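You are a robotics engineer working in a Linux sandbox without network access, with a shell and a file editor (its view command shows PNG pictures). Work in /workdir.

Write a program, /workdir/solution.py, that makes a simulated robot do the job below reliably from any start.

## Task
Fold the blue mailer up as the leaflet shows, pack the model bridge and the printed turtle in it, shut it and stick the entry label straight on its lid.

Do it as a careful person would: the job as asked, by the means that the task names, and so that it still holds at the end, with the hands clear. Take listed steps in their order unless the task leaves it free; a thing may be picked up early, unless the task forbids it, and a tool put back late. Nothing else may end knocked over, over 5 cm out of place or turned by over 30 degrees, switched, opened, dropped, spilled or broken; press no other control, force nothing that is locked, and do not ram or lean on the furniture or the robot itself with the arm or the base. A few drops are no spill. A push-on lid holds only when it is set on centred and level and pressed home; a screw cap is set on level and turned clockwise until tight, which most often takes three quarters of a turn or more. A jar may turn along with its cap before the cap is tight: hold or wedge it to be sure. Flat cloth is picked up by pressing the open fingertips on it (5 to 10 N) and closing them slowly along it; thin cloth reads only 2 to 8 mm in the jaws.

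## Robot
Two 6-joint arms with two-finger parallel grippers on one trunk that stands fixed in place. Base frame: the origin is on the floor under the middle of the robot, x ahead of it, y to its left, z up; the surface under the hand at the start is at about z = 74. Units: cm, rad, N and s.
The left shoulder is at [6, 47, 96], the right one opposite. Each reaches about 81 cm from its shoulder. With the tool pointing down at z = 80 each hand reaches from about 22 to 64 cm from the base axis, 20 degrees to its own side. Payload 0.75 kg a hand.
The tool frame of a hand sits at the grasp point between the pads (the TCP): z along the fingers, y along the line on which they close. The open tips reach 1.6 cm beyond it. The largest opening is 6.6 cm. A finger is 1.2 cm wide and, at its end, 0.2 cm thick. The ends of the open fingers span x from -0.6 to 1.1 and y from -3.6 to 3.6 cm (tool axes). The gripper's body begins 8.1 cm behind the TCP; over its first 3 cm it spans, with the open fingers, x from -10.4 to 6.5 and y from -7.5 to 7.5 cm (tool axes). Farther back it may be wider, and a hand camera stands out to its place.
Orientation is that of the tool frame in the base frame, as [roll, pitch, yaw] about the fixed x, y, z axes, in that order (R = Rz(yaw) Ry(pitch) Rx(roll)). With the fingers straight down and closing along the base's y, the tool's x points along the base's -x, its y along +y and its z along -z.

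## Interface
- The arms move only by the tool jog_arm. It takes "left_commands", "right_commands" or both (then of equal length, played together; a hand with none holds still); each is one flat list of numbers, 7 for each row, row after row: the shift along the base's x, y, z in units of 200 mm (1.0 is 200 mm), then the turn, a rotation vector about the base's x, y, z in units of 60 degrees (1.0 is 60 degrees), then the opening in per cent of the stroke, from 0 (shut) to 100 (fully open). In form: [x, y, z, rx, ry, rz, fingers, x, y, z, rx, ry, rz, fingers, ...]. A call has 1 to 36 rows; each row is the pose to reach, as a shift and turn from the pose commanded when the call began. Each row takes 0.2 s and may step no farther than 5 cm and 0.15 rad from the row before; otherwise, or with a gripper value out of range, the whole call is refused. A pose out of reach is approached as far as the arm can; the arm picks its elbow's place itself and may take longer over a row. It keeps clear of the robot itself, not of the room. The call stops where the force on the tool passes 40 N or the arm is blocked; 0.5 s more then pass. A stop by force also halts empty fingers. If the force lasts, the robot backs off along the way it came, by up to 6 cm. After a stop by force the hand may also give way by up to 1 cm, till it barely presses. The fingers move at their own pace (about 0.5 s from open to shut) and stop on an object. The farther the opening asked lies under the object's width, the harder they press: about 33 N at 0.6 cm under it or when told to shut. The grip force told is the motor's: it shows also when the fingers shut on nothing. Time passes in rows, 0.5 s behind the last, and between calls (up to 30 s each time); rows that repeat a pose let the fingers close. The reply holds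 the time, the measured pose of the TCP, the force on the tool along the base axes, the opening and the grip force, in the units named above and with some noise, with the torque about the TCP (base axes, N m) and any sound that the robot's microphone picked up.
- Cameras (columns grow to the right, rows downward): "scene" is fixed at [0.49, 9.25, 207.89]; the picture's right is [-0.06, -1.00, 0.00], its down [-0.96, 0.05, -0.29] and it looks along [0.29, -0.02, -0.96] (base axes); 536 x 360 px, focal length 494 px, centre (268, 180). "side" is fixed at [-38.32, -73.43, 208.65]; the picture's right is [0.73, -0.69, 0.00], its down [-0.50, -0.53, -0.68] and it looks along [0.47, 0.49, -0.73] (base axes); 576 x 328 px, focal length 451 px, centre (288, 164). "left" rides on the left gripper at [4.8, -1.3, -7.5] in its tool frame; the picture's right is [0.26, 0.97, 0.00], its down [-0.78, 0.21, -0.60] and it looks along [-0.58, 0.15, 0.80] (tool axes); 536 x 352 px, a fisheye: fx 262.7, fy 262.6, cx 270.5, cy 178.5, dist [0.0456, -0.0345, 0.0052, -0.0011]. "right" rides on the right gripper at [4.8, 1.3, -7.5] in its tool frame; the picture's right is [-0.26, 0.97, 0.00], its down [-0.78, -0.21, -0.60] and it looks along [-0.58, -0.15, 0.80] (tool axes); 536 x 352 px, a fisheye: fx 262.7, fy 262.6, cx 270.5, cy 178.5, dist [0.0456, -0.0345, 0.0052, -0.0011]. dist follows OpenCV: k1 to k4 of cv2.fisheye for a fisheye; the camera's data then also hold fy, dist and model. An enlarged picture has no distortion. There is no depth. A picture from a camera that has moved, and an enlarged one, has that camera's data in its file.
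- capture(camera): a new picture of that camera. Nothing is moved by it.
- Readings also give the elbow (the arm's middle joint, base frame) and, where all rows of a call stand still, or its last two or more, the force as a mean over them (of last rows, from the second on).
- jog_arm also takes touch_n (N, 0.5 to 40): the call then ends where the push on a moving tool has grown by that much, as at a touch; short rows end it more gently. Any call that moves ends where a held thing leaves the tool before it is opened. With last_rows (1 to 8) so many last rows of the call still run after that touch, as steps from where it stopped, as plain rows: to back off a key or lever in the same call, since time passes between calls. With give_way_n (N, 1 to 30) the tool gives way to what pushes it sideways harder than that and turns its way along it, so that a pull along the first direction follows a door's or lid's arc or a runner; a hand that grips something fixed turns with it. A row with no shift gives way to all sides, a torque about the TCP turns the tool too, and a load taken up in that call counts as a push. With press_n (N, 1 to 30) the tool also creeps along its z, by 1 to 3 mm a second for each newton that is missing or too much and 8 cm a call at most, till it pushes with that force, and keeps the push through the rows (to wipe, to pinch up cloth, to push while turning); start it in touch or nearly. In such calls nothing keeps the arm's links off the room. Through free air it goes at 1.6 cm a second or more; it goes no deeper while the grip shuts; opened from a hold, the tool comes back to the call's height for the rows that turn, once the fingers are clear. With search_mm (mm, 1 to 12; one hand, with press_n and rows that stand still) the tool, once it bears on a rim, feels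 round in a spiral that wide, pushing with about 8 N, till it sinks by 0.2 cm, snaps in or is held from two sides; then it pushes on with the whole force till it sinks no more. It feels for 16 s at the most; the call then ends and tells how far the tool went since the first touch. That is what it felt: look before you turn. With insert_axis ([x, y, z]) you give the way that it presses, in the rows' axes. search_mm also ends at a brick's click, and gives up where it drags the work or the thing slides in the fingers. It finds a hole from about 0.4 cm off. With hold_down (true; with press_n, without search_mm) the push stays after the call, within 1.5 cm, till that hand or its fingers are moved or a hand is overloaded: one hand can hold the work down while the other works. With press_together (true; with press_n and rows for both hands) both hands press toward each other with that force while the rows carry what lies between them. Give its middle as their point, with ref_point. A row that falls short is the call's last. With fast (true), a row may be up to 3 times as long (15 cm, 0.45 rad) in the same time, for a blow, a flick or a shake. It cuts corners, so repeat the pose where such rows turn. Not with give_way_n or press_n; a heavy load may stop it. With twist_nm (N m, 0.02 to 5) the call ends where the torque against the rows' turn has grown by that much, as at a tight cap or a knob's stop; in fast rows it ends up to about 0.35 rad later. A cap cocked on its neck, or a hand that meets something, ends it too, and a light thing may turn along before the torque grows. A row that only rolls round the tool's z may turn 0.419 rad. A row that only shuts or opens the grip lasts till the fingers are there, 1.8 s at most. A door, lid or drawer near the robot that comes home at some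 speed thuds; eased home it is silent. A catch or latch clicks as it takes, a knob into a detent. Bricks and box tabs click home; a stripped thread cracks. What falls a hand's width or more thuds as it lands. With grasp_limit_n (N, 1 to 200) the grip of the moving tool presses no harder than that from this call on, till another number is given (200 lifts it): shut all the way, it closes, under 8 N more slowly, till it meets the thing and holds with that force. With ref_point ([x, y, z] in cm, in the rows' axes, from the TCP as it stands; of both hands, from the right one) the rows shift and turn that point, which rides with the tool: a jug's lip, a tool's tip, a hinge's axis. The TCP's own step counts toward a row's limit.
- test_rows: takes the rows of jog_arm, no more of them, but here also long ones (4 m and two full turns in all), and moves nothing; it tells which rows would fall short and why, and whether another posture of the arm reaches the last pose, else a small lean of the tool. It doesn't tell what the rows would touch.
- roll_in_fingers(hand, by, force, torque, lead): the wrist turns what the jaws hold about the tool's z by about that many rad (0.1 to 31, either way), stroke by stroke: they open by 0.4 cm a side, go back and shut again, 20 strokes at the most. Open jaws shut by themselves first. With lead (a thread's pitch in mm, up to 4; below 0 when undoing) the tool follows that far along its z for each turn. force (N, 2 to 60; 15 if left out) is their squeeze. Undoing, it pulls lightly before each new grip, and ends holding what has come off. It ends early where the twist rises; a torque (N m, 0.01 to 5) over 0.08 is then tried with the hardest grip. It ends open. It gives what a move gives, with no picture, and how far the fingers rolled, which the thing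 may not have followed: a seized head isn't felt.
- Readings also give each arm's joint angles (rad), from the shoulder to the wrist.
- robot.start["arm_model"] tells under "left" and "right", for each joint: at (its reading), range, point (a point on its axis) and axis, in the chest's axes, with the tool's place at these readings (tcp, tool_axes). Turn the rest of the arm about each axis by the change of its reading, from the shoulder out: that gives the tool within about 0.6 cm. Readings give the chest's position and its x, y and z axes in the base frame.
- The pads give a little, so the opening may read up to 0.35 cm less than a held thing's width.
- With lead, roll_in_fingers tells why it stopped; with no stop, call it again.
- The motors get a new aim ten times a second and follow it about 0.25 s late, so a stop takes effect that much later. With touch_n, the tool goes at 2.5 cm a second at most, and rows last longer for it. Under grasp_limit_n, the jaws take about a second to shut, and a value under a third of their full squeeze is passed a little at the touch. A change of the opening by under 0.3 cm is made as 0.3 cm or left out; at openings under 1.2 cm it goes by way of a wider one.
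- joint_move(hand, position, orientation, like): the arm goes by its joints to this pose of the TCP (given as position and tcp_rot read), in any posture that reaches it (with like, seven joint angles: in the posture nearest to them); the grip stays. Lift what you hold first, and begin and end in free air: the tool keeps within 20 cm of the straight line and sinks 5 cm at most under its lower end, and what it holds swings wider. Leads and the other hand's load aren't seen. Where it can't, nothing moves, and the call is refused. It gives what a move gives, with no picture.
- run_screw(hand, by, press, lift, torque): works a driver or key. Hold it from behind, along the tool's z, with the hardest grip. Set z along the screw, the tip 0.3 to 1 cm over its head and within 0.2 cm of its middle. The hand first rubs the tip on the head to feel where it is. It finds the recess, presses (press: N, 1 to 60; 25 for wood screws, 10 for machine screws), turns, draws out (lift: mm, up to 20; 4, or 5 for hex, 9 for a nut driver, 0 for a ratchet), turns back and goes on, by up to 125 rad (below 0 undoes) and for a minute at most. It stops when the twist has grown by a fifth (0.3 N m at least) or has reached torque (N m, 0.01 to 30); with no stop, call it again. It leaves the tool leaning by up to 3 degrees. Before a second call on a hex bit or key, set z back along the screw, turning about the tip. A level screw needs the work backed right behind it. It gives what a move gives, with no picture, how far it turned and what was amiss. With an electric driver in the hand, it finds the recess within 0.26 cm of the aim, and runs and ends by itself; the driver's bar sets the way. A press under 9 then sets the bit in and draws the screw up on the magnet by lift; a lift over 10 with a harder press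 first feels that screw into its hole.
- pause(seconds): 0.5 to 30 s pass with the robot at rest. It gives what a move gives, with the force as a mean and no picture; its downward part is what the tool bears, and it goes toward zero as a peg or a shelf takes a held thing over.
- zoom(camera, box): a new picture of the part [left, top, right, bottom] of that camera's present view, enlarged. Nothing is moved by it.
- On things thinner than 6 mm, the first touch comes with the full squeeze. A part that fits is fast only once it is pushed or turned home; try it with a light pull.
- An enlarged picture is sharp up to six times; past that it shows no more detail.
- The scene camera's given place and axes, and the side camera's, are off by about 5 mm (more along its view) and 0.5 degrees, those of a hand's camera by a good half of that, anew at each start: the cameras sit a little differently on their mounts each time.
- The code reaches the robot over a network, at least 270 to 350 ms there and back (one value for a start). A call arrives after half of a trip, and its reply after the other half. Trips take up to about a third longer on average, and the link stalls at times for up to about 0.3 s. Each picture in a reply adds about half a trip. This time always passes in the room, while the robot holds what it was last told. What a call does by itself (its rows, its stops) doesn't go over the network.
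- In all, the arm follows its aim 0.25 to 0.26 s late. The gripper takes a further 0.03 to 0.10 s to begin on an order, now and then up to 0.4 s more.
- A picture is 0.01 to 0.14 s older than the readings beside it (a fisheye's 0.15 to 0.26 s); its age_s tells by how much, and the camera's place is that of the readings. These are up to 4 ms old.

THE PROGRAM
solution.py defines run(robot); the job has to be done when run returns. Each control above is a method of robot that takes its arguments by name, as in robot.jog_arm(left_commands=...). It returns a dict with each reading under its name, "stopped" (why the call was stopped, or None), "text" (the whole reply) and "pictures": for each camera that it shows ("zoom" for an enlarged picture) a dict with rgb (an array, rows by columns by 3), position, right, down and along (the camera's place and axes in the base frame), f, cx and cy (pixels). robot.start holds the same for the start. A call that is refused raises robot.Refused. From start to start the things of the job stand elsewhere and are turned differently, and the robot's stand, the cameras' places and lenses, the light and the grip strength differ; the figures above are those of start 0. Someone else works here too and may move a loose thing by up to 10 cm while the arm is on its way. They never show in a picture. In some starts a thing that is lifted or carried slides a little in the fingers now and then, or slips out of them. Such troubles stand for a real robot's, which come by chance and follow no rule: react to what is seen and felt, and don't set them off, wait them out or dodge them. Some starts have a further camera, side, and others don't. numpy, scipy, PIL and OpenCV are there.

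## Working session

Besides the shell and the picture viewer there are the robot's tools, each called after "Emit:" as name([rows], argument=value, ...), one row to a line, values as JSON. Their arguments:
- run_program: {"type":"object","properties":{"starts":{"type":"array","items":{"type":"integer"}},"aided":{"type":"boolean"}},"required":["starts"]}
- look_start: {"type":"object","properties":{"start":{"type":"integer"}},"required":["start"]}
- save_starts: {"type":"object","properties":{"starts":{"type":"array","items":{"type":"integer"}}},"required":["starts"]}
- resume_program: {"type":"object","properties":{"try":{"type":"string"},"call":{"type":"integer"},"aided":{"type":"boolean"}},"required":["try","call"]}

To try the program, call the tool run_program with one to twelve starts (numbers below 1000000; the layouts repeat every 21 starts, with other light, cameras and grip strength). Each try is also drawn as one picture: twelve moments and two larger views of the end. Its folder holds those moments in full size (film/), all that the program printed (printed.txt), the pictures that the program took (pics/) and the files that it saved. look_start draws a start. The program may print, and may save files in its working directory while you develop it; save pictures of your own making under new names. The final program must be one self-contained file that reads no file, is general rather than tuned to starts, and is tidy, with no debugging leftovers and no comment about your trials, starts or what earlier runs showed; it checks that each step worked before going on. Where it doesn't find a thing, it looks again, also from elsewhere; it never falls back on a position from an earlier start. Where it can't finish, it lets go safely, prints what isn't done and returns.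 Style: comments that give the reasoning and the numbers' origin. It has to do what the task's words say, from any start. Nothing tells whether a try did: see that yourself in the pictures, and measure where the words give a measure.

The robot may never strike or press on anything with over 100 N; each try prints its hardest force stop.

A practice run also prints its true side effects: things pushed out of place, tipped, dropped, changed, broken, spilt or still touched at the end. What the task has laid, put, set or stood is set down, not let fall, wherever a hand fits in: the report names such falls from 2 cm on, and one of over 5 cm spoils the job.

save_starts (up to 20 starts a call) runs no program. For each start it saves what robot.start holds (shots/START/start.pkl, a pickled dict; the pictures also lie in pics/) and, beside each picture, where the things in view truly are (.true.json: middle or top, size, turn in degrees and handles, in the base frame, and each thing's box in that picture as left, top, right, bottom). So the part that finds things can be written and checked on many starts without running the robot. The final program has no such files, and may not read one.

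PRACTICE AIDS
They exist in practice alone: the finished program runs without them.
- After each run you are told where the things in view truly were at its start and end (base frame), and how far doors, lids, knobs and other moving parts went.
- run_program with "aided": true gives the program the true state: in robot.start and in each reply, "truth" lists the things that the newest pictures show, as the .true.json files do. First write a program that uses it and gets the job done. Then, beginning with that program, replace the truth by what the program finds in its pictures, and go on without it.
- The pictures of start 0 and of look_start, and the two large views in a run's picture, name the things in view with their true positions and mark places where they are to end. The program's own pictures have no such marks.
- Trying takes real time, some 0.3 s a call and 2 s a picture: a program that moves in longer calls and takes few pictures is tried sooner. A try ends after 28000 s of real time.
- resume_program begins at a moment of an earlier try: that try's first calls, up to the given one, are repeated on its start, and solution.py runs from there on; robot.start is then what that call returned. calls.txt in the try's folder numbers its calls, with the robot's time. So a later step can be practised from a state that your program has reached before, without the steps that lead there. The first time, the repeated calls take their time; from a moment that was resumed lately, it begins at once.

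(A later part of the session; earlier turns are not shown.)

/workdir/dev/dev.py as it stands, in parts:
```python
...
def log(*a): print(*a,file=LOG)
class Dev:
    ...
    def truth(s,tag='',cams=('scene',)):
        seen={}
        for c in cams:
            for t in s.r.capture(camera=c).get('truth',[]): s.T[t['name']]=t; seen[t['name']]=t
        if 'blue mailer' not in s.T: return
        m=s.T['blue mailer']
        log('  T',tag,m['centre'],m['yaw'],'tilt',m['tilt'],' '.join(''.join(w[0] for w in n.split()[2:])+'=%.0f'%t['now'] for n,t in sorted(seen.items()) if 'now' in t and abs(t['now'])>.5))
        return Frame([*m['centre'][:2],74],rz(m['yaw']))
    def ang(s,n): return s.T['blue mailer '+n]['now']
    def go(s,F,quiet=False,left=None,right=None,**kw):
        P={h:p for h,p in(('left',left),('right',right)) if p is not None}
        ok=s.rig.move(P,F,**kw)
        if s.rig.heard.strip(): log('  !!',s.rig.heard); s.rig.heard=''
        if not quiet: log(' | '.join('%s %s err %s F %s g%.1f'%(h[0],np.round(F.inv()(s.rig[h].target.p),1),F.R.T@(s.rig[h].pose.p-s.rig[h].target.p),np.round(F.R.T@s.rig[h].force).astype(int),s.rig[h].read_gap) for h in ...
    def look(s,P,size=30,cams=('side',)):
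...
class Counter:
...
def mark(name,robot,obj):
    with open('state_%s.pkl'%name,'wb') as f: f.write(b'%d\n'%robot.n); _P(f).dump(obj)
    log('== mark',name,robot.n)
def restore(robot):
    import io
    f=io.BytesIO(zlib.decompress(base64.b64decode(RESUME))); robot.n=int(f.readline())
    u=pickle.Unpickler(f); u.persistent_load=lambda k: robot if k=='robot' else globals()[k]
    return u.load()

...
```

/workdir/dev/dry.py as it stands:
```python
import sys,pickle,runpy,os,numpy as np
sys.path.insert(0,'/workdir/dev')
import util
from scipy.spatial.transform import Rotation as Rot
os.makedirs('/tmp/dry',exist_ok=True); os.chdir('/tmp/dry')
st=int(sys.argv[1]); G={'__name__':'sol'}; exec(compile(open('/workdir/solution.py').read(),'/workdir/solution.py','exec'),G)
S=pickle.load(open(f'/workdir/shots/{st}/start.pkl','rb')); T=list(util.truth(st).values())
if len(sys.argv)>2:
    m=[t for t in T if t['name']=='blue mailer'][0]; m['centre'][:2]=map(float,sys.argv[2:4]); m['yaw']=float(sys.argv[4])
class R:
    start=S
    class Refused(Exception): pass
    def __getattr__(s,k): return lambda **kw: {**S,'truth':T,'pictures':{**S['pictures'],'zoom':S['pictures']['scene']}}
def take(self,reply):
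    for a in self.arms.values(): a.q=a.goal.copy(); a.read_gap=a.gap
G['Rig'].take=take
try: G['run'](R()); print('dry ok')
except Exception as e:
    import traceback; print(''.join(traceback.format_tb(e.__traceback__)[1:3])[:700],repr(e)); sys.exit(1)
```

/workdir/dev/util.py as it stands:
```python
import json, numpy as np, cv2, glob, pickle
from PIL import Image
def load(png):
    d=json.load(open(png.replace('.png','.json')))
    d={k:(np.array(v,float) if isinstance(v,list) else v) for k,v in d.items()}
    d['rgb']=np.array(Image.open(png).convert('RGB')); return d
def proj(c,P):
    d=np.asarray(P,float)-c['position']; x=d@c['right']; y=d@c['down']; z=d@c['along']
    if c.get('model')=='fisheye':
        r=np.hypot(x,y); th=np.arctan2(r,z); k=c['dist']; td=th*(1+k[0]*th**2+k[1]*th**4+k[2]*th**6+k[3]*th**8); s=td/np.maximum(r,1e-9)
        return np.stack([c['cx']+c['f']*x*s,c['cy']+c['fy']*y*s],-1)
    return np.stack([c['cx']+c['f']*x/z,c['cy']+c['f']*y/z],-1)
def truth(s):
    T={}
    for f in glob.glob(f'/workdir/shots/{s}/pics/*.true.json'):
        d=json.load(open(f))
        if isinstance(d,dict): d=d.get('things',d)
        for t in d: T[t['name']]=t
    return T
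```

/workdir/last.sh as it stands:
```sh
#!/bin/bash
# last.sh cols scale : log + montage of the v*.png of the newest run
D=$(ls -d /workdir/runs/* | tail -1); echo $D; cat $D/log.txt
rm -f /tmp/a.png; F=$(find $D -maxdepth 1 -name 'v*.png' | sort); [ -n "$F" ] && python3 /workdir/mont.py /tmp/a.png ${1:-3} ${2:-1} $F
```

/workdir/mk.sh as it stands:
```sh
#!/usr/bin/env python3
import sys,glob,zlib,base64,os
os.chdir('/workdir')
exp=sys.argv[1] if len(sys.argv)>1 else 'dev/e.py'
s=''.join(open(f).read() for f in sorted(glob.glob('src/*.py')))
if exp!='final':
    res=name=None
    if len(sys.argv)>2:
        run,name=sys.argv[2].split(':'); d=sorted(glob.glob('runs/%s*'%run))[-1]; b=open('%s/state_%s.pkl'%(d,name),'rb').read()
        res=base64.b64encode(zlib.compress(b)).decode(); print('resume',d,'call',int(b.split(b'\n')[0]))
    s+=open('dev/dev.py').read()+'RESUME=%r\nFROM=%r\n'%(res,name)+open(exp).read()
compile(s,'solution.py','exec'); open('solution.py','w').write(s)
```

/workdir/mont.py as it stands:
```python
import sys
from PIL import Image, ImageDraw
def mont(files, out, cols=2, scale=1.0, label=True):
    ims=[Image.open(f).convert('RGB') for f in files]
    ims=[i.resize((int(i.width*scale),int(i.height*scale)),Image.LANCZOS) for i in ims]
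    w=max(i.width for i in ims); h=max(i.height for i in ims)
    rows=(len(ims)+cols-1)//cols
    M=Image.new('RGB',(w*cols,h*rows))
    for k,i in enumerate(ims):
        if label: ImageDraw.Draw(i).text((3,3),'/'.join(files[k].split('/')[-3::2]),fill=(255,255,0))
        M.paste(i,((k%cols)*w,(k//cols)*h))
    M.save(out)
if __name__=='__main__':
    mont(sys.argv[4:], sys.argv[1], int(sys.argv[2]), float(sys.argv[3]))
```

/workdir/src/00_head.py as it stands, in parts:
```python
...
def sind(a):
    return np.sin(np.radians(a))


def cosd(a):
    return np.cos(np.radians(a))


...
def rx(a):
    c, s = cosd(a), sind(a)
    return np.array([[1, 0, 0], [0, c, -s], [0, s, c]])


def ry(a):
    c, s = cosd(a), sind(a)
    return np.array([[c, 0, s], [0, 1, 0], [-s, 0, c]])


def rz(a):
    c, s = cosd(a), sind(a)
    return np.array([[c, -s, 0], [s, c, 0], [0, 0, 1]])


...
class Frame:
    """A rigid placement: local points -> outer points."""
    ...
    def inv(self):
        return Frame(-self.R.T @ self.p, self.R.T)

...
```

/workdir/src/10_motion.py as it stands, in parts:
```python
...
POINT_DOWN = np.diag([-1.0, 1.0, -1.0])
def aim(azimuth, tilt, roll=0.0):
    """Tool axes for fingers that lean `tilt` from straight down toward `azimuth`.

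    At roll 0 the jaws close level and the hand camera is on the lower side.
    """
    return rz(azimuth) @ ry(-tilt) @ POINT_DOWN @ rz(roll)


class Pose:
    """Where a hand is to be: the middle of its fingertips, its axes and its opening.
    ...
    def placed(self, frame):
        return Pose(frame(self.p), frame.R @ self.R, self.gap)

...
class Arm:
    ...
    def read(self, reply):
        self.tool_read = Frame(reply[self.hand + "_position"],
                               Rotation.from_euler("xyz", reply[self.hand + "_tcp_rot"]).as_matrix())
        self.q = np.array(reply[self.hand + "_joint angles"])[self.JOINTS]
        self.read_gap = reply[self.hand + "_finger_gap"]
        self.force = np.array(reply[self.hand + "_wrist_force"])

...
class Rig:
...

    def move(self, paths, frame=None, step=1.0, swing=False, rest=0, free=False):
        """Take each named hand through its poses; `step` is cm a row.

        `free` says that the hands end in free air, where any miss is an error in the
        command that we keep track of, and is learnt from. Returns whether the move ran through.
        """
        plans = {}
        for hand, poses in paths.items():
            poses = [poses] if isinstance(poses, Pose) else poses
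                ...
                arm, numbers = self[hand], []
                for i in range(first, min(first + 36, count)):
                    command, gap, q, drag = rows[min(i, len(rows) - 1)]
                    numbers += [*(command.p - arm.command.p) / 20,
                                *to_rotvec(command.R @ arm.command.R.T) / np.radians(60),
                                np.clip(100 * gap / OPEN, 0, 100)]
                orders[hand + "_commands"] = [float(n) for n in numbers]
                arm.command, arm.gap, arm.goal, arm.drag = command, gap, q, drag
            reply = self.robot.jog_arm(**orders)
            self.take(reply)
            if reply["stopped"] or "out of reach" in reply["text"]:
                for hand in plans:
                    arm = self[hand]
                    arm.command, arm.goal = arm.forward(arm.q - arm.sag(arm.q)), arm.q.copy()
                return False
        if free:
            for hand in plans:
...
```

View /tmp/a.png

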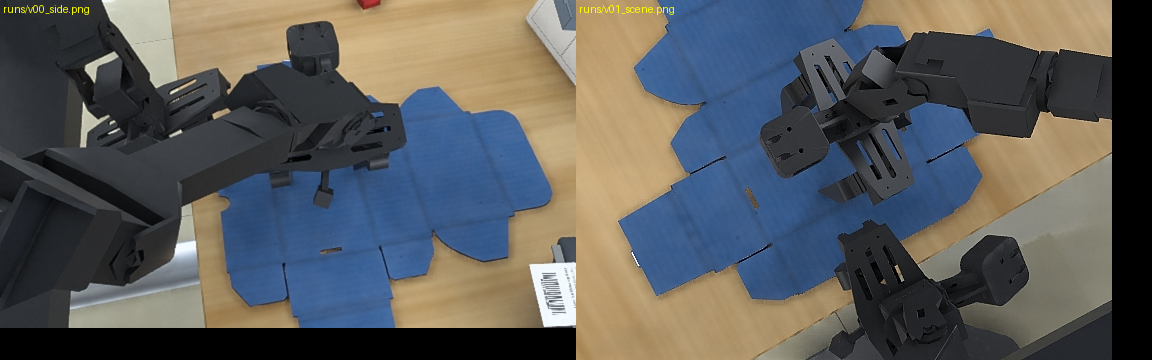

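```bash
cd /workdir && python3 - <<'E'
import re
s=open('src/10_motion.py').read()
s=s.replace("def move(self, paths, frame=None, step=1.0, swing=False, rest=0, free=False):","def move(self, paths, frame=None, step=1.0, swing=False, rest=0, free=False, **options):")
s=s.replace("self.robot.jog_arm(**orders)","self.robot.jog_arm(**orders, **options)")
open('src/10_motion.py','w').write(s)
E
cat > dev/e.py <<'E'
def lean(inward,back,side):
    """closing axis along `inward` (azimuth), fingers leaning `back` toward inward and `side` to the left of it"""
    return rz(inward)@ry(-back)@rx(side)@POINT_DOWN
def run(robot):
    robot=Counter(robot); rig=restore(robot); d=Dev(rig); F=d.truth()
    # pinch lift: pivot finger on the floor by the hinge
    for lim,press,top in((6,-.5,9),(12,-.8,9)):
        log('--- pinch',lim,press)
        R0=lean(90,3,0)@rz(90)
        def P(a,z,g): 
            H=Frame((-3,-4.65,z),rx(-a))
            return Pose((0,-2.85,0),R0,g).placed(H)
        d.go(F,left=P(0,8,6.6),swing=True,step=3,free=True,rest=1,quiet=True)
        d.go(F,left=P(0,1.5,6.6),step=2,free=True,rest=1)
        d.go(F,left=P(0,press,6.6),step=.4,rest=1)
        d.go(F,left=P(0,press,4.5),rest=6,grasp_limit_n=lim); d.truth()
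        d.look(None,cams=('left',))
        for a in (5,top): d.go(F,left=P(a,press,4.5),step=.1,rest=2); d.truth()
        d.go(F,left=P(top,press,6.6),rest=3); d.go(F,left=P(top,3,6.6)); F=d.truth()
    RR=aim(180,25,0)
    H=lambda z: Pose((-2,1,z),RR,6.6)
    first=True
    for tilt,side,depth,g,fs in [(25,0,1.4,2,1),(25,0,2,2,1),(15,-12,1.5,2,1),(25,0,1.5,0,0)]:
        R=lean(90,tilt,side)@rz(90)
        L=lambda v,z: Pose((-3,v,z),R,g,-np.sign(R[1,1])*fs)
        log('---',tilt,side,depth,g)
        if first:
            d.go(F,left=L(-11,10),right=H(8),swing=True,step=3,free=True,rest=1,quiet=True,grasp_limit_n=200)
            d.go(F,right=H(1.5),step=2,free=True,rest=1,quiet=True); 
            d.go(F,right=H(-1.5),step=.4)
            first=False
        d.go(F,left=L(-11,1.5),step=1,free=True,rest=1,quiet=True)
        F=d.truth()
        d.go(F,left=L(-11,0.1),step=.4,rest=2,quiet=True)
        d.go(F,left=L(-10.35+depth,0.15),step=.2,rest=2)
        d.go(F,left=L(-10.35+depth,0.6),step=.15,rest=2); d.truth()
        d.go(F,left=L(-10.3+depth,1.1),step=.15,rest=2); d.truth()
        d.go(F,left=L(-11.5,1.5),step=.5,quiet=True)
E
./mk.sh dev/e.py 016:placed && python3 dev/dry.py 12 41.4 0.4 -89
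```

```text
resume runs/016_start12 call 36
dry ok
```

Emit:
resume_program(try="016_start12", call=36, aided=true)

```text
start 12: the program ran to its end; ended at 173 s after 67 calls; force stops 0; side effects: cp box is still touched; picture: runs/017_start12/film.png
truly, at the start (base frame, cm): blue mailer middle [38.9, 7.0, 74.1], turned -106.0 degrees; model bridge middle [53.2, 34.7, 74.9], turned 105.0 degrees; blue mailer inside top [39.3, 6.9, 74.3], turned -106.0 degrees; printed turtle middle [43.7, 44.1, 74.8], turned 39.0 degrees; entry label middle [61.0, -20.6, 81.5], turned -99.0 degrees; blue mailer left inner wall middle [43.9, 24.3, 74.1], turned to -0.0 degrees (shut 90.0, open 0.0); blue mailer left wall top middle [43.1, 21.3, 74.1], turned to -0.0 degrees (shut 90.0, open 0.0); blue mailer left front ear middle [34.8, 19.1, 74.1], turned to -0.0 degrees (shut 90.0, open 0.0); blue mailer right front ear middle [28.9, -1.0, 74.1], turned to -0.0 degrees (shut 90.0, open 0.0); blue mailer left outer wall middle [42.2, 18.2, 74.1], turned to -0.0 degrees (shut 90.0, open 0.0); blue mailer right outer wall middle [35.6, -4.2, 74.1], turned to -0.0 degrees (shut 90.0, open 0.0); blue mailer right wall top middle [34.7, -7.3, 74.1], turned to -0.0 degrees (shut 90.0, open 0.0); blue mailer right inner wall middle [33.9, -10.3, 74.1], turned to -0.0 degrees (shut 90.0, open 0.0); blue mailer front wall middle [31.7, 9.1, 74.1], turned to 0.0 degrees (shut 90.0, open 0.0); blue mailer right back ear middle [43.0, -5.1, 74.1], turned to 0.0 degrees (shut 90.0, open 0.0); blue mailer left back ear middle [48.9, 15.0, 74.1], turned to 0.0 degrees (shut 90.0, open 0.0)
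truly, at the end (base frame, cm): blue mailer middle [43.1, 0.5, 74.1], turned -88.0 degrees; model bridge middle [53.2, 34.7, 74.9], turned 105.0 degrees; blue mailer inside top [43.5, 0.5, 74.3], turned -88.0 degrees; printed turtle middle [43.7, 44.1, 74.8], turned 39.0 degrees; entry label middle [61.0, -20.6, 81.5], turned -99.0 degrees; blue mailer front wall middle [35.7, 0.2, 74.2], turned to 1.0 degrees (shut 90.0, open 0.0); blue mailer back wall middle [50.7, 0.7, 74.1], turned to -0.0 degrees (shut 90.0, open 0.0); blue mailer left front ear middle [35.5, 10.7, 74.2], turned to 0.1 degrees (shut 90.0, open 0.0); blue mailer left outer wall middle [42.8, 12.2, 74.2], turned to 0.0 degrees (shut 90.0, open 0.0); blue mailer left back ear middle [50.2, 11.2, 74.2], turned to 0.0 degrees (shut 90.0, open 0.0); blue mailer right outer wall middle [43.5, -11.2, 74.2], turned to 0.0 degrees (shut 90.0, open 0.0); blue mailer left wall top middle [42.7, 15.3, 74.2], turned to -0.0 degrees (shut 90.0, open 0.0); blue mailer right back ear middle [50.8, -9.8, 74.2], turned to 0.0 degrees (shut 90.0, open 0.0); blue mailer lid middle [58.0, 0.9, 74.1], turned to -0.0 degrees (shut 90.0, open 0.0); blue mailer right front ear middle [36.1, -10.2, 74.2], turned to 0.1 degrees (shut 90.0, open 0.0); blue mailer left lid wing middle [57.7, 10.7, 74.2], turned to 0.0 degrees (shut 90.0, open 0.0)
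truly, parts that move: blue mailer left inner wall turns from 90 (shut) to 0 (open) degrees: -0 at the start, -0 to -0 on the way, 0 at the end; blue mailer left wall top turns from 90 (shut) to 0 (open) degrees: -0 at the start, -0 to -0 on the way, -0 at the end; blue mailer left front ear turns from 90 (shut) to 0 (open) degrees: -0 at the start, -0 to 0.1 on the way, 0.1 at the end; blue mailer right front ear turns from 90 (shut) to 0 (open) degrees: -0 at the start, -0 to 0.1 on the way, 0.1 at the end; blue mailer left outer wall turns from 90 (shut) to 0 (open) degrees: -0 at the start, -0 to 0.1 on the way, 0 at the end; blue mailer right outer wall turns from 90 (shut) to 0 (open) degrees: -0 at the start, -0 to 0.1 on the way, 0 at the end; blue mailer right wall top turns from 90 (shut) to 0 (open) degrees: -0 at the start, -0 to -0 on the way, -0 at the end; blue mailer right inner wall turns from 90 (shut) to 0 (open) degrees: -0 at the start, -0 to -0 on the way, 0 at the end
```

```bash
cd /workdir && ./last.sh 2 1
```

```text
/workdir/runs/017_start12
  T  [41.4, 0.4, 74.2] -89.0 tilt 0 
--- pinch 6 -0.5
l [-3.  -7.5  1.5] err [-0.14 -0.18 -0.22] F [-1 -1  2] g6.6
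l [-3.  -7.5 -0.5] err [-0.17 -0.08  0.75] F [-14  -9  16] g6.6
l [-3.  -7.5 -0.5] err [ 0.23 -0.13  0.81] F [-7 -5 14] g5.3
  T  [41.4, 0.2, 74.2] -88.0 tilt 0 
l [-3.  -7.5 -0.3] err [0.4  0.04 0.77] F [-7 -6 12] g5.2
  T  [41.6, 0.1, 74.1] -88.0 tilt 0 fw=3
l [-3.  -7.5 -0.1] err [0.31 0.2  0.68] F [-6 -4  6] g4.6
  T  [41.5, 0.1, 74.2] -88.0 tilt 0 
l [-3.  -7.5 -0.1] err [ 0.47 -0.14  0.84] F [-4 -4  2] g6.6
l [-3.  -7.5  3.4] err [-0.04  0.15  0.11] F [ 1  1 -5] g6.6
  T  [41.8, 0.0, 74.2] -88.0 tilt 0 
--- pinch 12 -0.8
l [-3.  -7.5  1.5] err [ 0.01 -0.01  0.06] F [1 0 4] g6.6
l [-3.  -7.5 -0.8] err [0.07 0.   1.11] F [-11  -7  21] g6.6
l [-3.  -7.5 -0.8] err [ 0.49 -0.2   1.07] F [-12  -8  18] g4.8
  T  [41.9, -0.1, 74.2] -88.0 tilt 0 
l [-3.  -7.5 -0.6] err [ 0.6  -0.11  1.11] F [-10  -7  14] g4.8
  T  [42.0, -0.2, 74.2] -87.0 tilt 0 fw=5
l [-3.  -7.5 -0.4] err [ 0.58 -0.    0.99] F [-8 -6 10] g4.5
  T  [41.9, -0.2, 74.1] -87.0 tilt 0 
l [-3.  -7.5 -0.4] err [ 0.7  -0.44  1.13] F [-4 -4  2] g6.6
l [-3.  -7.5  3.4] err [0.01 0.42 0.19] F [ 6  4 -4] g6.6
  T  [42.3, -0.3, 74.2] -88.0 tilt 0 
--- 25 0 1.4 2
r [-2.   1.  -1.5] err [-0.61  0.47  2.11] F [ 9 -7 20] g6.6
  T  [42.7, 0.4, 74.1] -88.0 tilt 0 
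l [-3.  -8.   0.6] err [ 0.55 -1.1   0.01] F [-5 -5  3] g2.0
l [-3. -8.  1.] err [-0.26  0.25  0.13] F [-1  1 -4] g2.0
  T  [42.9, 0.4, 74.1] -88.0 tilt 0 fw=1
l [-3.  -8.   1.5] err [-0.3   0.22 -0.06] F [ 0  0 -5] g2.0
  T  [42.9, 0.4, 74.1] -88.0 tilt 0 fw=1
--- 25 0 2 2
  T  [42.9, 0.4, 74.1] -88.0 tilt 0 fw=1
l [-3.  -7.4  0.6] err [ 0.55 -1.61  0.04] F [-12 -10   7] g2.1
l [-3.  -7.4  1. ] err [ 0.54 -1.6  -0.46] F [ 6 -2 -6] g2.1
  T  [43.0, 0.5, 74.1] -88.0 tilt 0 fw=4
l [-3.  -7.4  1.5] err [ 0.6  -1.49 -0.49] F [ 6 -2 -9] g2.1
  T  [43.1, 0.4, 74.1] -88.0 tilt 0 fw=8
--- 15 -12 1.5 2
  T  [43.1, 0.5, 74.1] -88.0 tilt 0 
l [-3.  -7.9  0.4] err [ 0.42 -1.32  0.08] F [-12 -10   8] g2.1
l [-3.  -7.9  0.9] err [ 0.46 -1.38 -0.33] F [-1 -5 -5] g2.1
  T  [43.1, 0.5, 74.1] -88.0 tilt 0 fw=1
l [-3.  -7.8  1.4] err [-0.08 -0.04  0.03] F [ 1  0 -5] g2.0
  T  [43.1, 0.5, 74.1] -88.0 tilt 0 fw=1
--- 25 0 1.5 0
  T  [43.1, 0.5, 74.1] -88.0 tilt 0 fw=1
l [-3.  -8.9  0.2] err [ 0.56 -1.46 -0.01] F [-9 -8  6] g0.0
l [-3.  -8.9  0.6] err [ 0.55 -1.38 -0.27] F [ 7 -2 -7] g0.0
  T  [43.1, 0.5, 74.1] -88.0 tilt 0 fw=2
l [-3.  -8.8  1.1] err [-0.31  0.08 -0.24] F [ 1  1 -4] g0.0
  T  [43.1, 0.5, 74.1] -88.0 tilt 0 fw=1
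```

```bash
cd /workdir && ls runs/008* runs/009*; cut -c1-170 runs/009_start19/log.txt 2>/dev/null | head -90; sed -n '/^def run/,$p' runs/009_start19/solution.py
```

```text
runs/008_start19:
calls.txt
film
film.png
log.txt
pics
printed.txt
solution.py
v00_left.png
v01_left.png
v02_side.png

runs/009_start19:
calls.txt
film
film.png
log.txt
pics
printed.txt
solution.py
v00_left.png
v01_left.png
v02_left.png
v03_left.png
  T  [36.9, 4.8, 74.1] -91.0 tilt 0 
l [-21.1   1.8  15.4] err [-0.08 -0.22 -0.22] F [1 1 3] g2.0 | r [ 5. -0. 15.] err [ 0.1  -0.01  0.12] F [-1  1  3] g6.6
l [-20.2   1.8   0.6] err [0.01 0.13 0.07] F [-1 -5  3] g2.0 | r [4. 0. 0.] err [-0.37  0.12  0.9 ] F [ 8 -5 12] g6.6
l [-19.3   1.8   0.6] err [-0.78  0.4   0.03] F [-6 -5  6] g2.1
l [-19.    1.8   1.5] err [-1.    0.59 -0.07] F [-4 -1 -5] g2.1
  T  [37.2, 5.1, 74.1] -92.0 tilt 0 liw=1 low=2 lwt=2
l [-18.8   1.8   2.3] err [-1.07  0.61 -0.11] F [-4 -1 -5] g2.1
  T  [37.2, 5.1, 74.1] -92.0 tilt 0 liw=5 low=3 lwt=5
l [-18.4   1.8   3.1] err [-1.16  0.67 -0.03] F [-5  0 -4] g2.1
  T  [37.2, 5.1, 74.1] -92.0 tilt 0 liw=9 low=3 lwt=9
l [-17.9   1.8   3.8] err [-1.24  0.75 -0.  ] F [-7  0 -3] g2.1
  T  [37.2, 5.1, 74.1] -92.0 tilt 0 liw=15 low=2 lwt=15
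l [-17.3   1.8   4.5] err [-1.2   0.76  0.06] F [-6 -1 -2] g2.1
  T  [37.3, 5.0, 74.1] -93.0 tilt 0 liw=24 lwt=18
l [-16.6   1.8   5. ] err [-1.1   0.93  0.37] F [-6 -2  1] g2.1
  T  [37.3, 5.0, 74.1] -93.0 tilt 0 liw=36 lwt=18
l [-18.1   1.8   7.6] err [-0.14  0.19  0.05] F [ 2  6 -4] g2.0
  T released [37.3, 5.0, 74.1] -93.0 tilt 0 liw=14 lwt=4
  T 10s [37.3, 5.0, 74.1] -93.0 tilt 0 liw=14 lwt=4
l [-19.    1.8   0.4] err [-1.29  0.98  0.15] F [-9 -5 11] g0.0
  T  [37.5, 4.9, 74.1] -94.0 tilt 0 liw=14 lwt=5
l [-17.    1.8   0.5] err [-2.93  2.16  0.02] F [-16  -2   7] g0.0
  T  [37.8, 4.6, 74.1] -96.0 tilt 0 liw=15 lwt=4
l [-16.    1.8   1.5] err [-0.25  0.47  0.19] F [-1  0 -4] g0.0
  T  [37.8, 4.3, 74.1] -97.0 tilt 0 liw=31 low=9 lwt=16
l [-15.    1.8   3. ] err [-0.35  0.35 -0.08] F [-1  0 -5] g0.0
  T  [37.8, 4.3, 74.1] -97.0 tilt 0 liw=31 low=17 lwt=17
l [-13.    1.8   4. ] err [-0.55  0.49  0.02] F [-2  1 -5] g0.0
  T  [37.8, 4.3, 74.1] -97.0 tilt 0 liw=22 low=37 lwt=12
l [-11.    1.8   5. ] err [-0.82  0.84  0.43] F [-7 -2  2] g0.0
  T  [38.0, 4.1, 74.1] -98.0 tilt 0 liw=16 low=56 lwt=8
l [-9.   1.8  5. ] err [-0.28  1.38  1.41] F [-7 -5 17] g0.0
  T  [38.3, 3.8, 74.1] -101.0 tilt 0 liw=16 low=78 lwt=6
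l [-7.   1.8  5. ] err [-0.36  0.55  0.07] F [-5 -5  3] g0.0
  T  [38.3, 3.8, 74.1] -101.0 tilt 0 liw=16 low=101 lwt=6
l [-22.    1.8   5. ] err [-0.12  0.16  0.  ] F [ 0  4 -5] g0.0
  T released [38.3, 3.8, 74.1] -101.0 tilt 0 liw=16 low=51 lwt=6
  T 10s [38.3, 3.8, 74.1] -101.0 tilt 0 liw=16 low=51 lwt=6
def run(robot):
    rig=Rig(robot); d=Dev(rig); F=d.truth()
    rig['left'].offsets=np.radians([0.13,-0.41,0.42,0.52,-0.65,-3.08]); rig['right'].offsets=np.radians([1.08,-0.47,0.73,-1.9,-1.93,-0.78])
    RL=aim(0,25,-90); RR=aim(180,35,0)
    L=lambda u,z,R=RL,g=2.0: Pose((u,1.8,z),R,g,-np.sign(R[2,1]))
    d.go(F,left=L(-22,15),right=Pose((5,0,15),RR,6.6),swing=True,step=3,free=True,rest=1)
    for z in(8,3,1.5): d.go(F,left=L(-21.1,z),right=Pose((4,0,z),RR,6.6),step=2,free=True,rest=1,quiet=True)
    d.go(F,left=L(-21.1,0.2),right=Pose((4,0,0),RR,6.6),step=.4)
    d.go(F,left=L(-20.2,0.2),step=.2)
    arc=lambda a,r=5.0: L(-15.0-r*cosd(a),.2+r*sind(a))
    for a in (10,20,30,40,50,60):
        d.go(F,left=[arc(a-5),arc(a)],step=.3); d.truth()
    d.look(F((-18,2,1)),20,('left',))
    d.go(F,left=[arc(60,8)]); d.truth('released')
    robot.pause(seconds=10); d.truth('10s')
    R2=aim(0,45,-90)
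    d.go(F,left=[L(-23,5,R2,0),L(-22,.4,R2,0),L(-19,.4,R2,0)]); d.truth()
    d.look(F((-18,2,1)),20,('left',))
    for u,z in((-17,.5),(-16,1.5),(-15,3),(-13,4),(-11,5),(-9,5),(-7,5)):
        d.go(F,left=L(u,z,R2,0),step=.5); d.truth()
    d.look(F((-12,2,1)),30,('left',))
    d.go(F,left=L(-22,5,R2,0),step=1); d.truth('released')
    robot.pause(seconds=10); d.truth('10s')
    d.look(F((-12,2,1)),30,('left',))
```

```bash
cd /workdir
cat > dev/e.py <<'E'
def lean(inward,back,side):
    """closing axis along `inward` (azimuth), fingers leaning `back` toward inward and `side` to the left of it"""
    return rz(inward)@ry(-back)@rx(side)@POINT_DOWN
def run(robot):
    robot=Counter(robot); rig=restore(robot); d=Dev(rig); F=d.truth()
    RR=aim(180,25,0)
    H=lambda z: Pose((-2,1,z),RR,6.6)
    R=lean(90,25,0)@rz(90)
    L=lambda v,z,g=2,R=R: Pose((-3,v,z),R,g,-np.sign(R[1,1]))
    d.go(F,left=L(-11,10),right=H(8),swing=True,step=3,free=True,rest=1,quiet=True)
    d.go(F,right=H(1.5),step=2,free=True,rest=1,quiet=True); 
    d.go(F,right=H(-1.5),step=.4)
    arc=lambda a,r=5.25,**k: L(-4.65-r*cosd(a),.2+r*sind(a),**k)
    for depth in (1,1,1.5,1.5,2,2):
        d.go(F,left=L(-11,1.5),step=1,free=True,rest=1,quiet=True)
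        F=d.truth()
        d.go(F,left=L(-11,0.1),step=.4,quiet=True)
        d.go(F,left=L(-10.35+depth,0.15),step=.3)
        d.go(F,left=[arc(a,5.7-depth) for a in (10,20,30)],step=1.5); d.truth()
        d.go(F,left=L(-11.5,3),step=.5,quiet=True); d.truth('released')
        if d.ang('front wall')>5: break
    H2=lambda z: Pose((17,0,z),aim(170,15,0),6.6)
    d.go(F,right=[H(3),H2(3)],step=2,quiet=True); d.go(F,right=H2(-.5),step=.5); F=d.truth()
    R2=lean(90,15,-12)@rz(90)
    d.go(F,left=[arc(3,6.5,g=0),arc(3,5.2,g=0)],step=.5); d.truth()
    for a in (30,60,90,110,130,140,150,160,170,178):
        d.go(F,left=[arc(a-9,4.5,g=0,R=R2),arc(a,4.5,g=0,R=R2)],step=.6); d.truth()
        if a in(90,130,178):
            d.look(F((-2,-2,1)),30,('left','side'))
            d.go(F,left=[arc(b,4.5,g=0,R=R2) for b in list(range(a,20,-20))+[20]]); d.truth('released')
            if a<170: d.go(F,left=[arc(b,4.5,g=0,R=R2) for b in range(30,a,20)])
    d.look(F((-2,-2,1)),30,('left','side'))
    mark('front',robot,rig)
E
./mk.sh dev/e.py 016:placed && python3 dev/dry.py 12 41.4 0.4 -89
```

```text
resume runs/016_start12 call 36
dry ok
```

Emit:
resume_program(try="016_start12", call=36, aided=true)

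```text
start 12: the program ran to its end; ended at 187 s after 94 calls; force stops 0; side effects: cp box right inner is still touched; picture: runs/018_start12/film.png
truly, at the start (base frame, cm): blue mailer middle [38.9, 7.0, 74.1], turned -106.0 degrees; model bridge middle [53.2, 34.7, 74.9], turned 105.0 degrees; blue mailer inside top [39.3, 6.9, 74.3], turned -106.0 degrees; printed turtle middle [43.7, 44.1, 74.8], turned 39.0 degrees; entry label middle [61.0, -20.6, 81.5], turned -99.0 degrees; blue mailer left inner wall middle [43.9, 24.3, 74.1], turned to -0.0 degrees (shut 90.0, open 0.0); blue mailer left wall top middle [43.1, 21.3, 74.1], turned to -0.0 degrees (shut 90.0, open 0.0); blue mailer left front ear middle [34.8, 19.1, 74.1], turned to -0.0 degrees (shut 90.0, open 0.0); blue mailer right front ear middle [28.9, -1.0, 74.1], turned to -0.0 degrees (shut 90.0, open 0.0); blue mailer left outer wall middle [42.2, 18.2, 74.1], turned to -0.0 degrees (shut 90.0, open 0.0); blue mailer right outer wall middle [35.6, -4.2, 74.1], turned to -0.0 degrees (shut 90.0, open 0.0); blue mailer right wall top middle [34.7, -7.3, 74.1], turned to -0.0 degrees (shut 90.0, open 0.0); blue mailer right inner wall middle [33.9, -10.3, 74.1], turned to -0.0 degrees (shut 90.0, open 0.0); blue mailer front wall middle [31.7, 9.1, 74.1], turned to 0.0 degrees (shut 90.0, open 0.0); blue mailer right back ear middle [43.0, -5.1, 74.1], turned to 0.0 degrees (shut 90.0, open 0.0); blue mailer left back ear middle [48.9, 15.0, 74.1], turned to 0.0 degrees (shut 90.0, open 0.0)
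truly, at the end (base frame, cm): blue mailer middle [43.0, 1.4, 74.2], turned -89.0 degrees; model bridge middle [53.2, 34.7, 74.9], turned 105.0 degrees; blue mailer inside top [43.4, 1.4, 74.3], turned -89.0 degrees; printed turtle middle [43.7, 44.1, 74.8], turned 39.0 degrees; entry label middle [61.0, -20.6, 81.5], turned -99.0 degrees; blue mailer right inner wall middle [43.3, -16.6, 74.1], turned to 0.2 degrees (shut 90.0, open 0.0); blue mailer right wall top middle [43.2, -13.5, 74.1], turned to -0.1 degrees (shut 90.0, open 0.0); blue mailer front wall middle [35.5, 1.2, 74.2], turned to 0.0 degrees (shut 90.0, open 0.0); blue mailer right outer wall middle [43.1, -10.3, 74.2], turned to -0.0 degrees (shut 90.0, open 0.0); blue mailer left front ear middle [35.4, 11.7, 74.2], turned to 0.0 degrees (shut 90.0, open 0.0); blue mailer right front ear middle [35.8, -9.3, 74.2], turned to 0.0 degrees (shut 90.0, open 0.0); blue mailer right back ear middle [50.5, -9.0, 74.2], turned to 0.0 degrees (shut 90.0, open 0.0); blue mailer left outer wall middle [42.8, 13.1, 74.2], turned to 0.1 degrees (shut 90.0, open 0.0); blue mailer left wall top middle [42.7, 16.2, 74.2], turned to -0.0 degrees (shut 90.0, open 0.0); blue mailer right lid wing middle [57.9, -8.2, 74.2], turned to 0.0 degrees (shut 90.0, open 0.0); blue mailer back wall middle [50.5, 1.5, 74.2], turned to -0.0 degrees (shut 90.0, open 0.0)
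truly, parts that move: blue mailer left inner wall turns from 90 (shut) to 0 (open) degrees: -0 at the start, -0 to -0 on the way, 0 at the end; blue mailer left wall top turns from 90 (shut) to 0 (open) degrees: -0 at the start, -0 to -0 on the way, -0 at the end; blue mailer left front ear turns from 90 (shut) to 0 (open) degrees: -0 at the start, -0 to -0 on the way, 0 at the end; blue mailer right front ear turns from 90 (shut) to 0 (open) degrees: -0 at the start, -0 to -0 on the way, 0 at the end; blue mailer left outer wall turns from 90 (shut) to 0 (open) degrees: -0 at the start, -0 to 0.1 on the way, 0.1 at the end; blue mailer right outer wall turns from 90 (shut) to 0 (open) degrees: -0 at the start, -0 to 0.1 on the way, -0 at the end; blue mailer right wall top turns from 90 (shut) to 0 (open) degrees: -0 at the start, -0.1 to -0 on the way, -0.1 at the end; blue mailer right inner wall turns from 90 (shut) to 0 (open) degrees: -0 at the start, -0 to 0.2 on the way, 0.2 at the end
```

```bash
cd /workdir && ./last.sh 4 .7
```

```text
/workdir/runs/018_start12
  T  [41.4, 0.4, 74.2] -89.0 tilt 0 
r [-2.   1.  -1.5] err [-0.84  0.63  2.16] F [ 9 -7 19] g6.6
  T  [41.9, 1.2, 74.1] -89.0 tilt 0 
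l [-3.  -8.4  0.6] err [ 0.47 -0.71  0.04] F [-9 -6  5] g2.1
l [-3.  -7.8  3. ] err [-0.09  0.06 -0.07] F [-1  0 -4] g2.0
  T  [42.0, 1.2, 74.1] -90.0 tilt 0 fw=1
  T released [42.0, 1.2, 74.1] -90.0 tilt 0 fw=1
  T  [42.0, 1.2, 74.1] -90.0 tilt 0 fw=1
l [-3.  -8.4  0.6] err [ 0.31 -0.76  0.07] F [-8 -7  6] g2.1
l [-3.  -7.8  3. ] err [-0.25  0.18 -0.11] F [-1  1 -5] g2.0
  T  [42.1, 1.3, 74.1] -90.0 tilt 0 
  T released [42.1, 1.3, 74.1] -90.0 tilt 0 
  T  [42.1, 1.3, 74.1] -90.0 tilt 0 
l [-3.  -7.9  0.6] err [ 0.69 -1.27  0.04] F [-8 -7  6] g2.1
l [-3.  -7.4  2.7] err [-0.18  0.12 -0.04] F [ 0  0 -5] g2.0
  T  [42.2, 1.3, 74.1] -90.0 tilt 0 
  T released [42.2, 1.3, 74.1] -90.0 tilt 0 
  T  [42.2, 1.3, 74.1] -90.0 tilt 0 
l [-3.  -7.9  0.6] err [ 0.39 -1.32 -0.01] F [-12 -10   8] g2.1
l [-3.  -7.4  2.7] err [-0.19  0.   -0.08] F [ 0 -1 -4] g2.0
  T  [42.2, 1.3, 74.1] -90.0 tilt 0 fw=1
  T released [42.2, 1.3, 74.1] -90.0 tilt 0 fw=1
  T  [42.2, 1.3, 74.1] -90.0 tilt 0 fw=1
l [-3.  -7.4  0.6] err [ 0.76 -1.54  0.09] F [-11 -11   8] g2.1
l [-3.  -6.9  2.5] err [-0.01  0.21 -0.12] F [ 0  0 -5] g2.0
  T  [42.5, 1.2, 74.1] -89.0 tilt 0 fw=1
  T released [42.5, 1.3, 74.1] -89.0 tilt 0 fw=1
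  T  [42.5, 1.3, 74.1] -89.0 tilt 0 fw=1
l [-3.  -7.4  0.6] err [ 0.68 -1.61  0.06] F [-13 -10   9] g2.1
l [-3.  -6.9  2.5] err [-0.18  0.17  0.12] F [ 0  0 -5] g2.0
  T  [42.7, 1.2, 74.1] -89.0 tilt 0 
  T released [42.7, 1.2, 74.1] -89.0 tilt 0 
r [17.   0.  -0.5] err [-0.18  0.3   0.95] F [ 4 -9 16] g6.6
  T  [42.9, 1.3, 74.2] -89.0 tilt 0 
l [-3.  -9.8  0.5] err [ 0.15 -0.08  0.07] F [-6 -2  3] g0.0
  T  [42.9, 1.3, 74.2] -89.0 tilt 0 
l [-3.  -8.5  2.4] err [0.22 0.09 0.14] F [ 3  2 -5] g0.0
  T  [42.9, 1.3, 74.2] -89.0 tilt 0 
l [-3.  -6.9  4.1] err [ 0.07 -0.03  0.03] F [ 0  0 -5] g0.0
  T  [42.9, 1.3, 74.2] -89.0 tilt 0 
l [-3.  -4.7  4.7] err [-0.06 -0.07  0.04] F [-5 -4  1] g0.0
  T  [42.9, 1.3, 74.2] -89.0 tilt 0 
l [-3.  -8.9  1.7] err [0.13 0.01 0.13] F [2 1 2] g0.0
  T released [42.9, 1.3, 74.2] -89.0 tilt 0 
l [-3.  -6.2  4.4] err [-0.11  0.04 -0.13] F [-5 -3  1] g0.0
l [-3.  -3.1  4.4] err [ 0.07 -0.05  0.03] F [-6 -5  2] g0.0
  T  [42.9, 1.3, 74.2] -89.0 tilt 0 
l [-3.  -1.8  3.6] err [ 0.08 -0.11  0.01] F [-6 -5  1] g0.0
  T  [42.9, 1.3, 74.2] -89.0 tilt 0 
l [-3.  -8.9  1.7] err [ 0.14 -0.07  0.16] F [1 0 3] g0.0
  T released [42.9, 1.3, 74.2] -89.0 tilt 0 
l [-3.  -3.1  4.4] err [ 0.01 -0.02 -0.01] F [-7 -5  2] g0.0
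l [-3.  -1.2  3.1] err [ 0.06 -0.04  0.01] F [-5 -4  2] g0.0
  T  [43.0, 1.3, 74.2] -89.0 tilt 0 
l [-3.  -0.8  2.5] err [ 0.01 -0.06 -0.09] F [-6 -4  2] g0.0
  T  [43.0, 1.3, 74.2] -89.0 tilt 0 
l [-3.  -0.4  1.7] err [-0.03 -0.08  0.  ] F [-6 -5  3] g0.0
  T  [43.0, 1.3, 74.2] -89.0 tilt 0 
l [-3.  -0.2  1. ] err [-0.02 -0.03 -0.05] F [-6 -5  2] g0.0
  T  [43.0, 1.3, 74.2] -89.0 tilt 0 
l [-3.  -0.2  0.4] err [0.15 0.03 0.19] F [-6 -6  7] g0.0
  T  [43.0, 1.3, 74.2] -89.0 tilt 0 
l [-3.  -8.9  1.7] err [0.1  0.04 0.03] F [1 2 2] g0.0
  T released [43.0, 1.4, 74.2] -89.0 tilt 0 
== mark front 130
```

```bash
cd /workdir && cat > dev/e.py <<'E'
def lean(inward,back,side):
    """closing axis along `inward` (azimuth), fingers leaning `back` toward inward and `side` to the left of it"""
    return rz(inward)@ry(-back)@rx(side)@POINT_DOWN
def run(robot):
    robot=Counter(robot); rig=restore(robot); d=Dev(rig); F=d.truth()
    RR=aim(180,25,0)
    H=lambda z: Pose((-2,1,z),RR,6.6)
    R=lean(90,25,0)@rz(90)
    L=lambda v,z,g=2: Pose((-3,v,z),R,g,-np.sign(R[1,1]))
    d.go(F,left=L(-11,10),right=H(8),swing=True,step=3,free=True,rest=1,quiet=True)
    d.go(F,right=H(1.5),step=2,free=True,rest=1,quiet=True); 
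    d.go(F,right=H(-1.5),step=.4)
    mark('held',robot,rig)
    for tilt,side,depth in ((25,0,.7),(25,0,1.5),(10,0,1),(40,0,1),(25,-12,.7)):
        R=lean(90,tilt,side)@rz(90); log('---',tilt,side,depth)
        d.go(F,left=L(-11,1.5),step=1,free=True,rest=1,quiet=True)
        F=d.truth()
        d.go(F,left=L(-11,0.0),step=.4,quiet=True)
        rows=[]
        for z in np.arange(0,1.01,.1):
            d.go(F,left=L(-10.35+depth,z),step=.3,quiet=True)
            a=rig['left']; p=a.pose; t=F.inv()(p.p-np.sign(R[1,1])*p.gap/2*p.R[:,1])
            T={t['name']:t for t in robot.capture(camera='left')['truth']}
            f=F.R.T@a.force
            rows.append([z,t[1]+10.35,t[2],T['blue mailer front wall']['now'],f[1],f[2]])
        for n,r in zip(('ztarget','pen','z','angle','Fv','Fz'),np.array(rows).T): log(n,' '.join('%.2f'%x if n[0] in 'pz' else '%.1f'%x for x in r)) if n!='ztarget' else 0
        d.go(F,left=L(-11.5,1.5),step=.5,quiet=True)
E
./mk.sh dev/e.py 016:placed && python3 dev/dry.py 12 41.4 0.4 -89
```

```text
resume runs/016_start12 call 36
dry ok
```

Emit:
resume_program(try="016_start12", call=36, aided=true)

```text
start 12: the program ran to its end; ended at 188 s after 135 calls; force stops 0; side effects: cp box is still touched; picture: runs/019_start12/film.png
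truly, at the start (base frame, cm): blue mailer middle [38.9, 7.0, 74.1], turned -106.0 degrees; model bridge middle [53.2, 34.7, 74.9], turned 105.0 degrees; blue mailer inside top [39.3, 6.9, 74.3], turned -106.0 degrees; printed turtle middle [43.7, 44.1, 74.8], turned 39.0 degrees; entry label middle [61.0, -20.6, 81.5], turned -99.0 degrees; blue mailer left inner wall middle [43.9, 24.3, 74.1], turned to -0.0 degrees (shut 90.0, open 0.0); blue mailer left wall top middle [43.1, 21.3, 74.1], turned to -0.0 degrees (shut 90.0, open 0.0); blue mailer left front ear middle [34.8, 19.1, 74.1], turned to -0.0 degrees (shut 90.0, open 0.0); blue mailer right front ear middle [28.9, -1.0, 74.1], turned to -0.0 degrees (shut 90.0, open 0.0); blue mailer left outer wall middle [42.2, 18.2, 74.1], turned to -0.0 degrees (shut 90.0, open 0.0); blue mailer right outer wall middle [35.6, -4.2, 74.1], turned to -0.0 degrees (shut 90.0, open 0.0); blue mailer right wall top middle [34.7, -7.3, 74.1], turned to -0.0 degrees (shut 90.0, open 0.0); blue mailer right inner wall middle [33.9, -10.3, 74.1], turned to -0.0 degrees (shut 90.0, open 0.0); blue mailer front wall middle [31.7, 9.1, 74.1], turned to 0.0 degrees (shut 90.0, open 0.0); blue mailer right back ear middle [43.0, -5.1, 74.1], turned to 0.0 degrees (shut 90.0, open 0.0); blue mailer left back ear middle [48.9, 15.0, 74.1], turned to 0.0 degrees (shut 90.0, open 0.0)
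truly, at the end (base frame, cm): blue mailer middle [42.3, 1.3, 74.1], turned -90.0 degrees; model bridge middle [53.2, 34.7, 74.9], turned 105.0 degrees; blue mailer inside top [42.7, 1.3, 74.3], turned -90.0 degrees; printed turtle middle [43.7, 44.1, 74.8], turned 39.0 degrees; entry label middle [61.0, -20.6, 81.5], turned -99.0 degrees; blue mailer front wall middle [34.8, 1.3, 74.1], turned to 0.0 degrees (shut 90.0, open 0.0); blue mailer back wall middle [49.8, 1.4, 74.2], turned to 0.0 degrees (shut 90.0, open 0.0); blue mailer left front ear middle [34.8, 11.8, 74.2], turned to 0.0 degrees (shut 90.0, open 0.0); blue mailer left outer wall middle [42.2, 13.0, 74.2], turned to 0.0 degrees (shut 90.0, open 0.0); blue mailer left back ear middle [49.5, 11.9, 74.2], turned to 0.0 degrees (shut 90.0, open 0.0); blue mailer right outer wall middle [42.3, -10.4, 74.2], turned to 0.0 degrees (shut 90.0, open 0.0); blue mailer left wall top middle [42.2, 16.2, 74.2], turned to -0.0 degrees (shut 90.0, open 0.0); blue mailer right back ear middle [49.7, -9.1, 74.2], turned to 0.0 degrees (shut 90.0, open 0.0); blue mailer lid middle [57.1, 1.4, 74.2], turned to -0.0 degrees (shut 90.0, open 0.0); blue mailer right front ear middle [35.0, -9.2, 74.2], turned to 0.0 degrees (shut 90.0, open 0.0); blue mailer left lid wing middle [57.0, 11.2, 74.2], turned to 0.0 degrees (shut 90.0, open 0.0)
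truly, parts that move: blue mailer left inner wall turns from 90 (shut) to 0 (open) degrees: -0 at the start, -0 to -0 on the way, 0 at the end; blue mailer left wall top turns from 90 (shut) to 0 (open) degrees: -0 at the start, -0 to -0 on the way, -0 at the end; blue mailer left front ear turns from 90 (shut) to 0 (open) degrees: -0 at the start, -0 to -0 on the way, 0 at the end; blue mailer right front ear turns from 90 (shut) to 0 (open) degrees: -0 at the start, -0 to -0 on the way, 0 at the end; blue mailer left outer wall turns from 90 (shut) to 0 (open) degrees: -0 at the start, -0 to 0.1 on the way, 0 at the end; blue mailer right outer wall turns from 90 (shut) to 0 (open) degrees: -0 at the start, -0 to -0 on the way, 0 at the end; blue mailer right wall top turns from 90 (shut) to 0 (open) degrees: -0 at the start, -0 to -0 on the way, -0 at the end; blue mailer right inner wall turns from 90 (shut) to 0 (open) degrees: -0 at the start, -0 to -0 on the way, 0 at the end
```

```bash
cd /workdir && ./last.sh 4 .7
```

```text
/workdir/runs/019_start12
  T  [41.4, 0.4, 74.2] -89.0 tilt 0 
r [-2.   1.  -1.5] err [-0.87  0.6   2.09] F [ 9 -7 20] g6.6
== mark held 41
--- 25 0 0.7
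  T  [41.9, 1.2, 74.1] -89.0 tilt 0 
pen -0.00 0.21 0.20 0.19 0.20 0.25 0.69 0.70 0.70 0.72 0.72
z 0.13 0.17 0.16 0.16 0.16 0.46 0.62 0.82 0.82 0.92 0.92
angle 0.0 0.0 0.0 0.0 0.0 0.4 0.4 0.4 0.4 0.4 0.4
Fv -6.2 -1.4 -1.3 -0.7 -0.2 1.8 3.1 3.8 1.5 2.1 2.5
Fz 7.5 -3.7 -4.9 -5.2 -4.9 -5.3 -4.1 -4.6 -5.6 -5.0 -4.5
--- 25 0 1.5
  T  [42.0, 1.3, 74.1] -90.0 tilt 0 
pen 0.20 0.23 0.31 0.31 0.31 0.34 0.32 0.31 1.07 1.68 1.66
z 0.21 0.24 0.27 0.27 0.27 0.38 0.37 0.37 0.85 0.96 1.00
angle 0.1 1.2 1.3 1.3 1.3 1.3 1.7 2.0 1.2 1.2 1.2
Fv -9.3 -5.8 -3.9 -2.8 -0.9 -2.6 -1.7 -1.1 2.6 3.1 2.5
Fz 8.5 -2.4 -2.2 -3.0 -4.3 -4.7 -6.3 -6.7 -3.8 -5.1 -4.6
--- 10 0 1
  T  [42.2, 1.3, 74.1] -89.0 tilt 0 fw=1
pen 0.15 0.21 0.20 0.22 0.20 0.21 0.23 0.22 0.24 0.23 0.23
z 0.10 0.14 0.14 0.19 0.19 0.24 0.34 0.44 0.54 0.59 0.69
angle 1.2 1.2 1.5 1.7 1.9 2.3 2.8 4.2 4.4 5.8 6.4
Fv -6.7 -3.3 -3.6 -3.1 -2.3 -1.9 -0.9 -1.7 -0.3 -0.0 -0.6
Fz 4.1 -3.8 -4.7 -4.9 -5.3 -6.3 -7.5 -6.9 -7.0 -8.0 -7.5
--- 40 0 1
  T  [42.2, 1.3, 74.1] -89.0 tilt 0 
pen -0.17 0.19 0.16 0.25 0.23 0.38 0.97 0.98 0.98 1.00 1.02
z 0.25 0.27 0.24 0.25 0.34 0.58 0.54 0.60 0.60 0.79 1.03
angle 0.5 0.4 0.4 0.4 0.5 0.0 0.0 0.0 0.0 0.0 0.0
Fv -5.5 -1.7 -1.2 -0.7 0.2 -0.3 1.4 2.6 1.3 2.4 2.5
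Fz 8.1 -2.5 -4.7 -5.2 -5.6 -4.9 -4.8 -6.1 -5.9 -5.8 -5.1
--- 25 -12 0.7
  T  [42.2, 1.3, 74.1] -90.0 tilt 0 
pen -0.13 0.04 0.07 0.07 0.08 0.07 0.35 0.67 0.62 0.71 0.71
z 0.33 0.27 0.28 0.28 0.33 0.33 0.58 0.68 0.84 0.79 0.79
angle 0.0 0.0 0.0 0.0 0.0 0.2 0.0 0.0 0.0 0.0 0.0
Fv -8.6 -1.4 -1.0 0.2 -0.9 -0.6 2.3 3.5 1.4 2.0 3.1
Fz 11.2 -3.2 -3.7 -5.3 -5.3 -6.3 -4.6 -5.7 -6.3 -5.7 -5.4
```

```bash
cd /workdir && cat > dev/e.py <<'E'
def lean(inward,back,side):
    """closing axis along `inward` (azimuth), fingers leaning `back` toward inward and `side` to the left of it"""
    return rz(inward)@ry(-back)@rx(side)@POINT_DOWN
def run(robot):
    robot=Counter(robot); rig=restore(robot); d=Dev(rig); F=d.truth()
    L=lambda v,z: Pose((-5,v,z),R,g,-np.sign(R[1,1]))
    RR=aim(180,40,0); H=lambda z: Pose((-3,4,z),RR,4)
    d.go(None or F,right=[Pose((-2,1,3),aim(180,25,0),6.6),H(2)],step=1,free=True,rest=1,quiet=True); 
    d.go(F,right=H(-1.2),step=.4)
    for tilt,side,depth,g in ((10,0,1,3),(10,0,1.5,3),(10,0,.6,3),(6,0,1,4.5),(6,0,1.5,4.5),(6,0,.6,4.5),(10,-8,1.2,3),(15,0,1.2,2),(10,0,2,3)):
        R=lean(90,tilt,side)@rz(90)
        d.go(F,left=[L(-9.8,1.5),L(-9.8,-.2),L(-9.8,1.5)],step=.5,quiet=True)
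        d.go(F,left=L(-11,1.5),step=1,free=True,rest=1,quiet=True)
        F=d.truth()
        d.go(F,left=L(-11,0.0),step=.4,quiet=True)
        rows=[]
        for z in (0,.6,1.0):
            d.go(F,left=L(-10.35+depth,z),step=.3,quiet=True)
            a=rig['left']; p=a.pose; t=F.inv()(p.p-np.sign(R[1,1])*p.gap/2*p.R[:,1])
            T={t['name']:t for t in robot.capture(camera='left')['truth']}
            f=F.R.T@a.force
            rows.append('pen %.2f z %.2f a %.1f F %.0f %.0f'%(t[1]+10.35,t[2],T['blue mailer front wall']['now'],f[1],f[2]))
        log((tilt,side,depth),' | '.join(rows))
        d.go(F,left=L(-11.5,1.5),step=.5,quiet=True)
    d.look(F((0,-3,5)),50,('side','scene'))
E
./mk.sh dev/e.py 019:held && python3 dev/dry.py 12 41.9 1.2 -89
```

```text
resume runs/019_start12 call 41
dry ok
```

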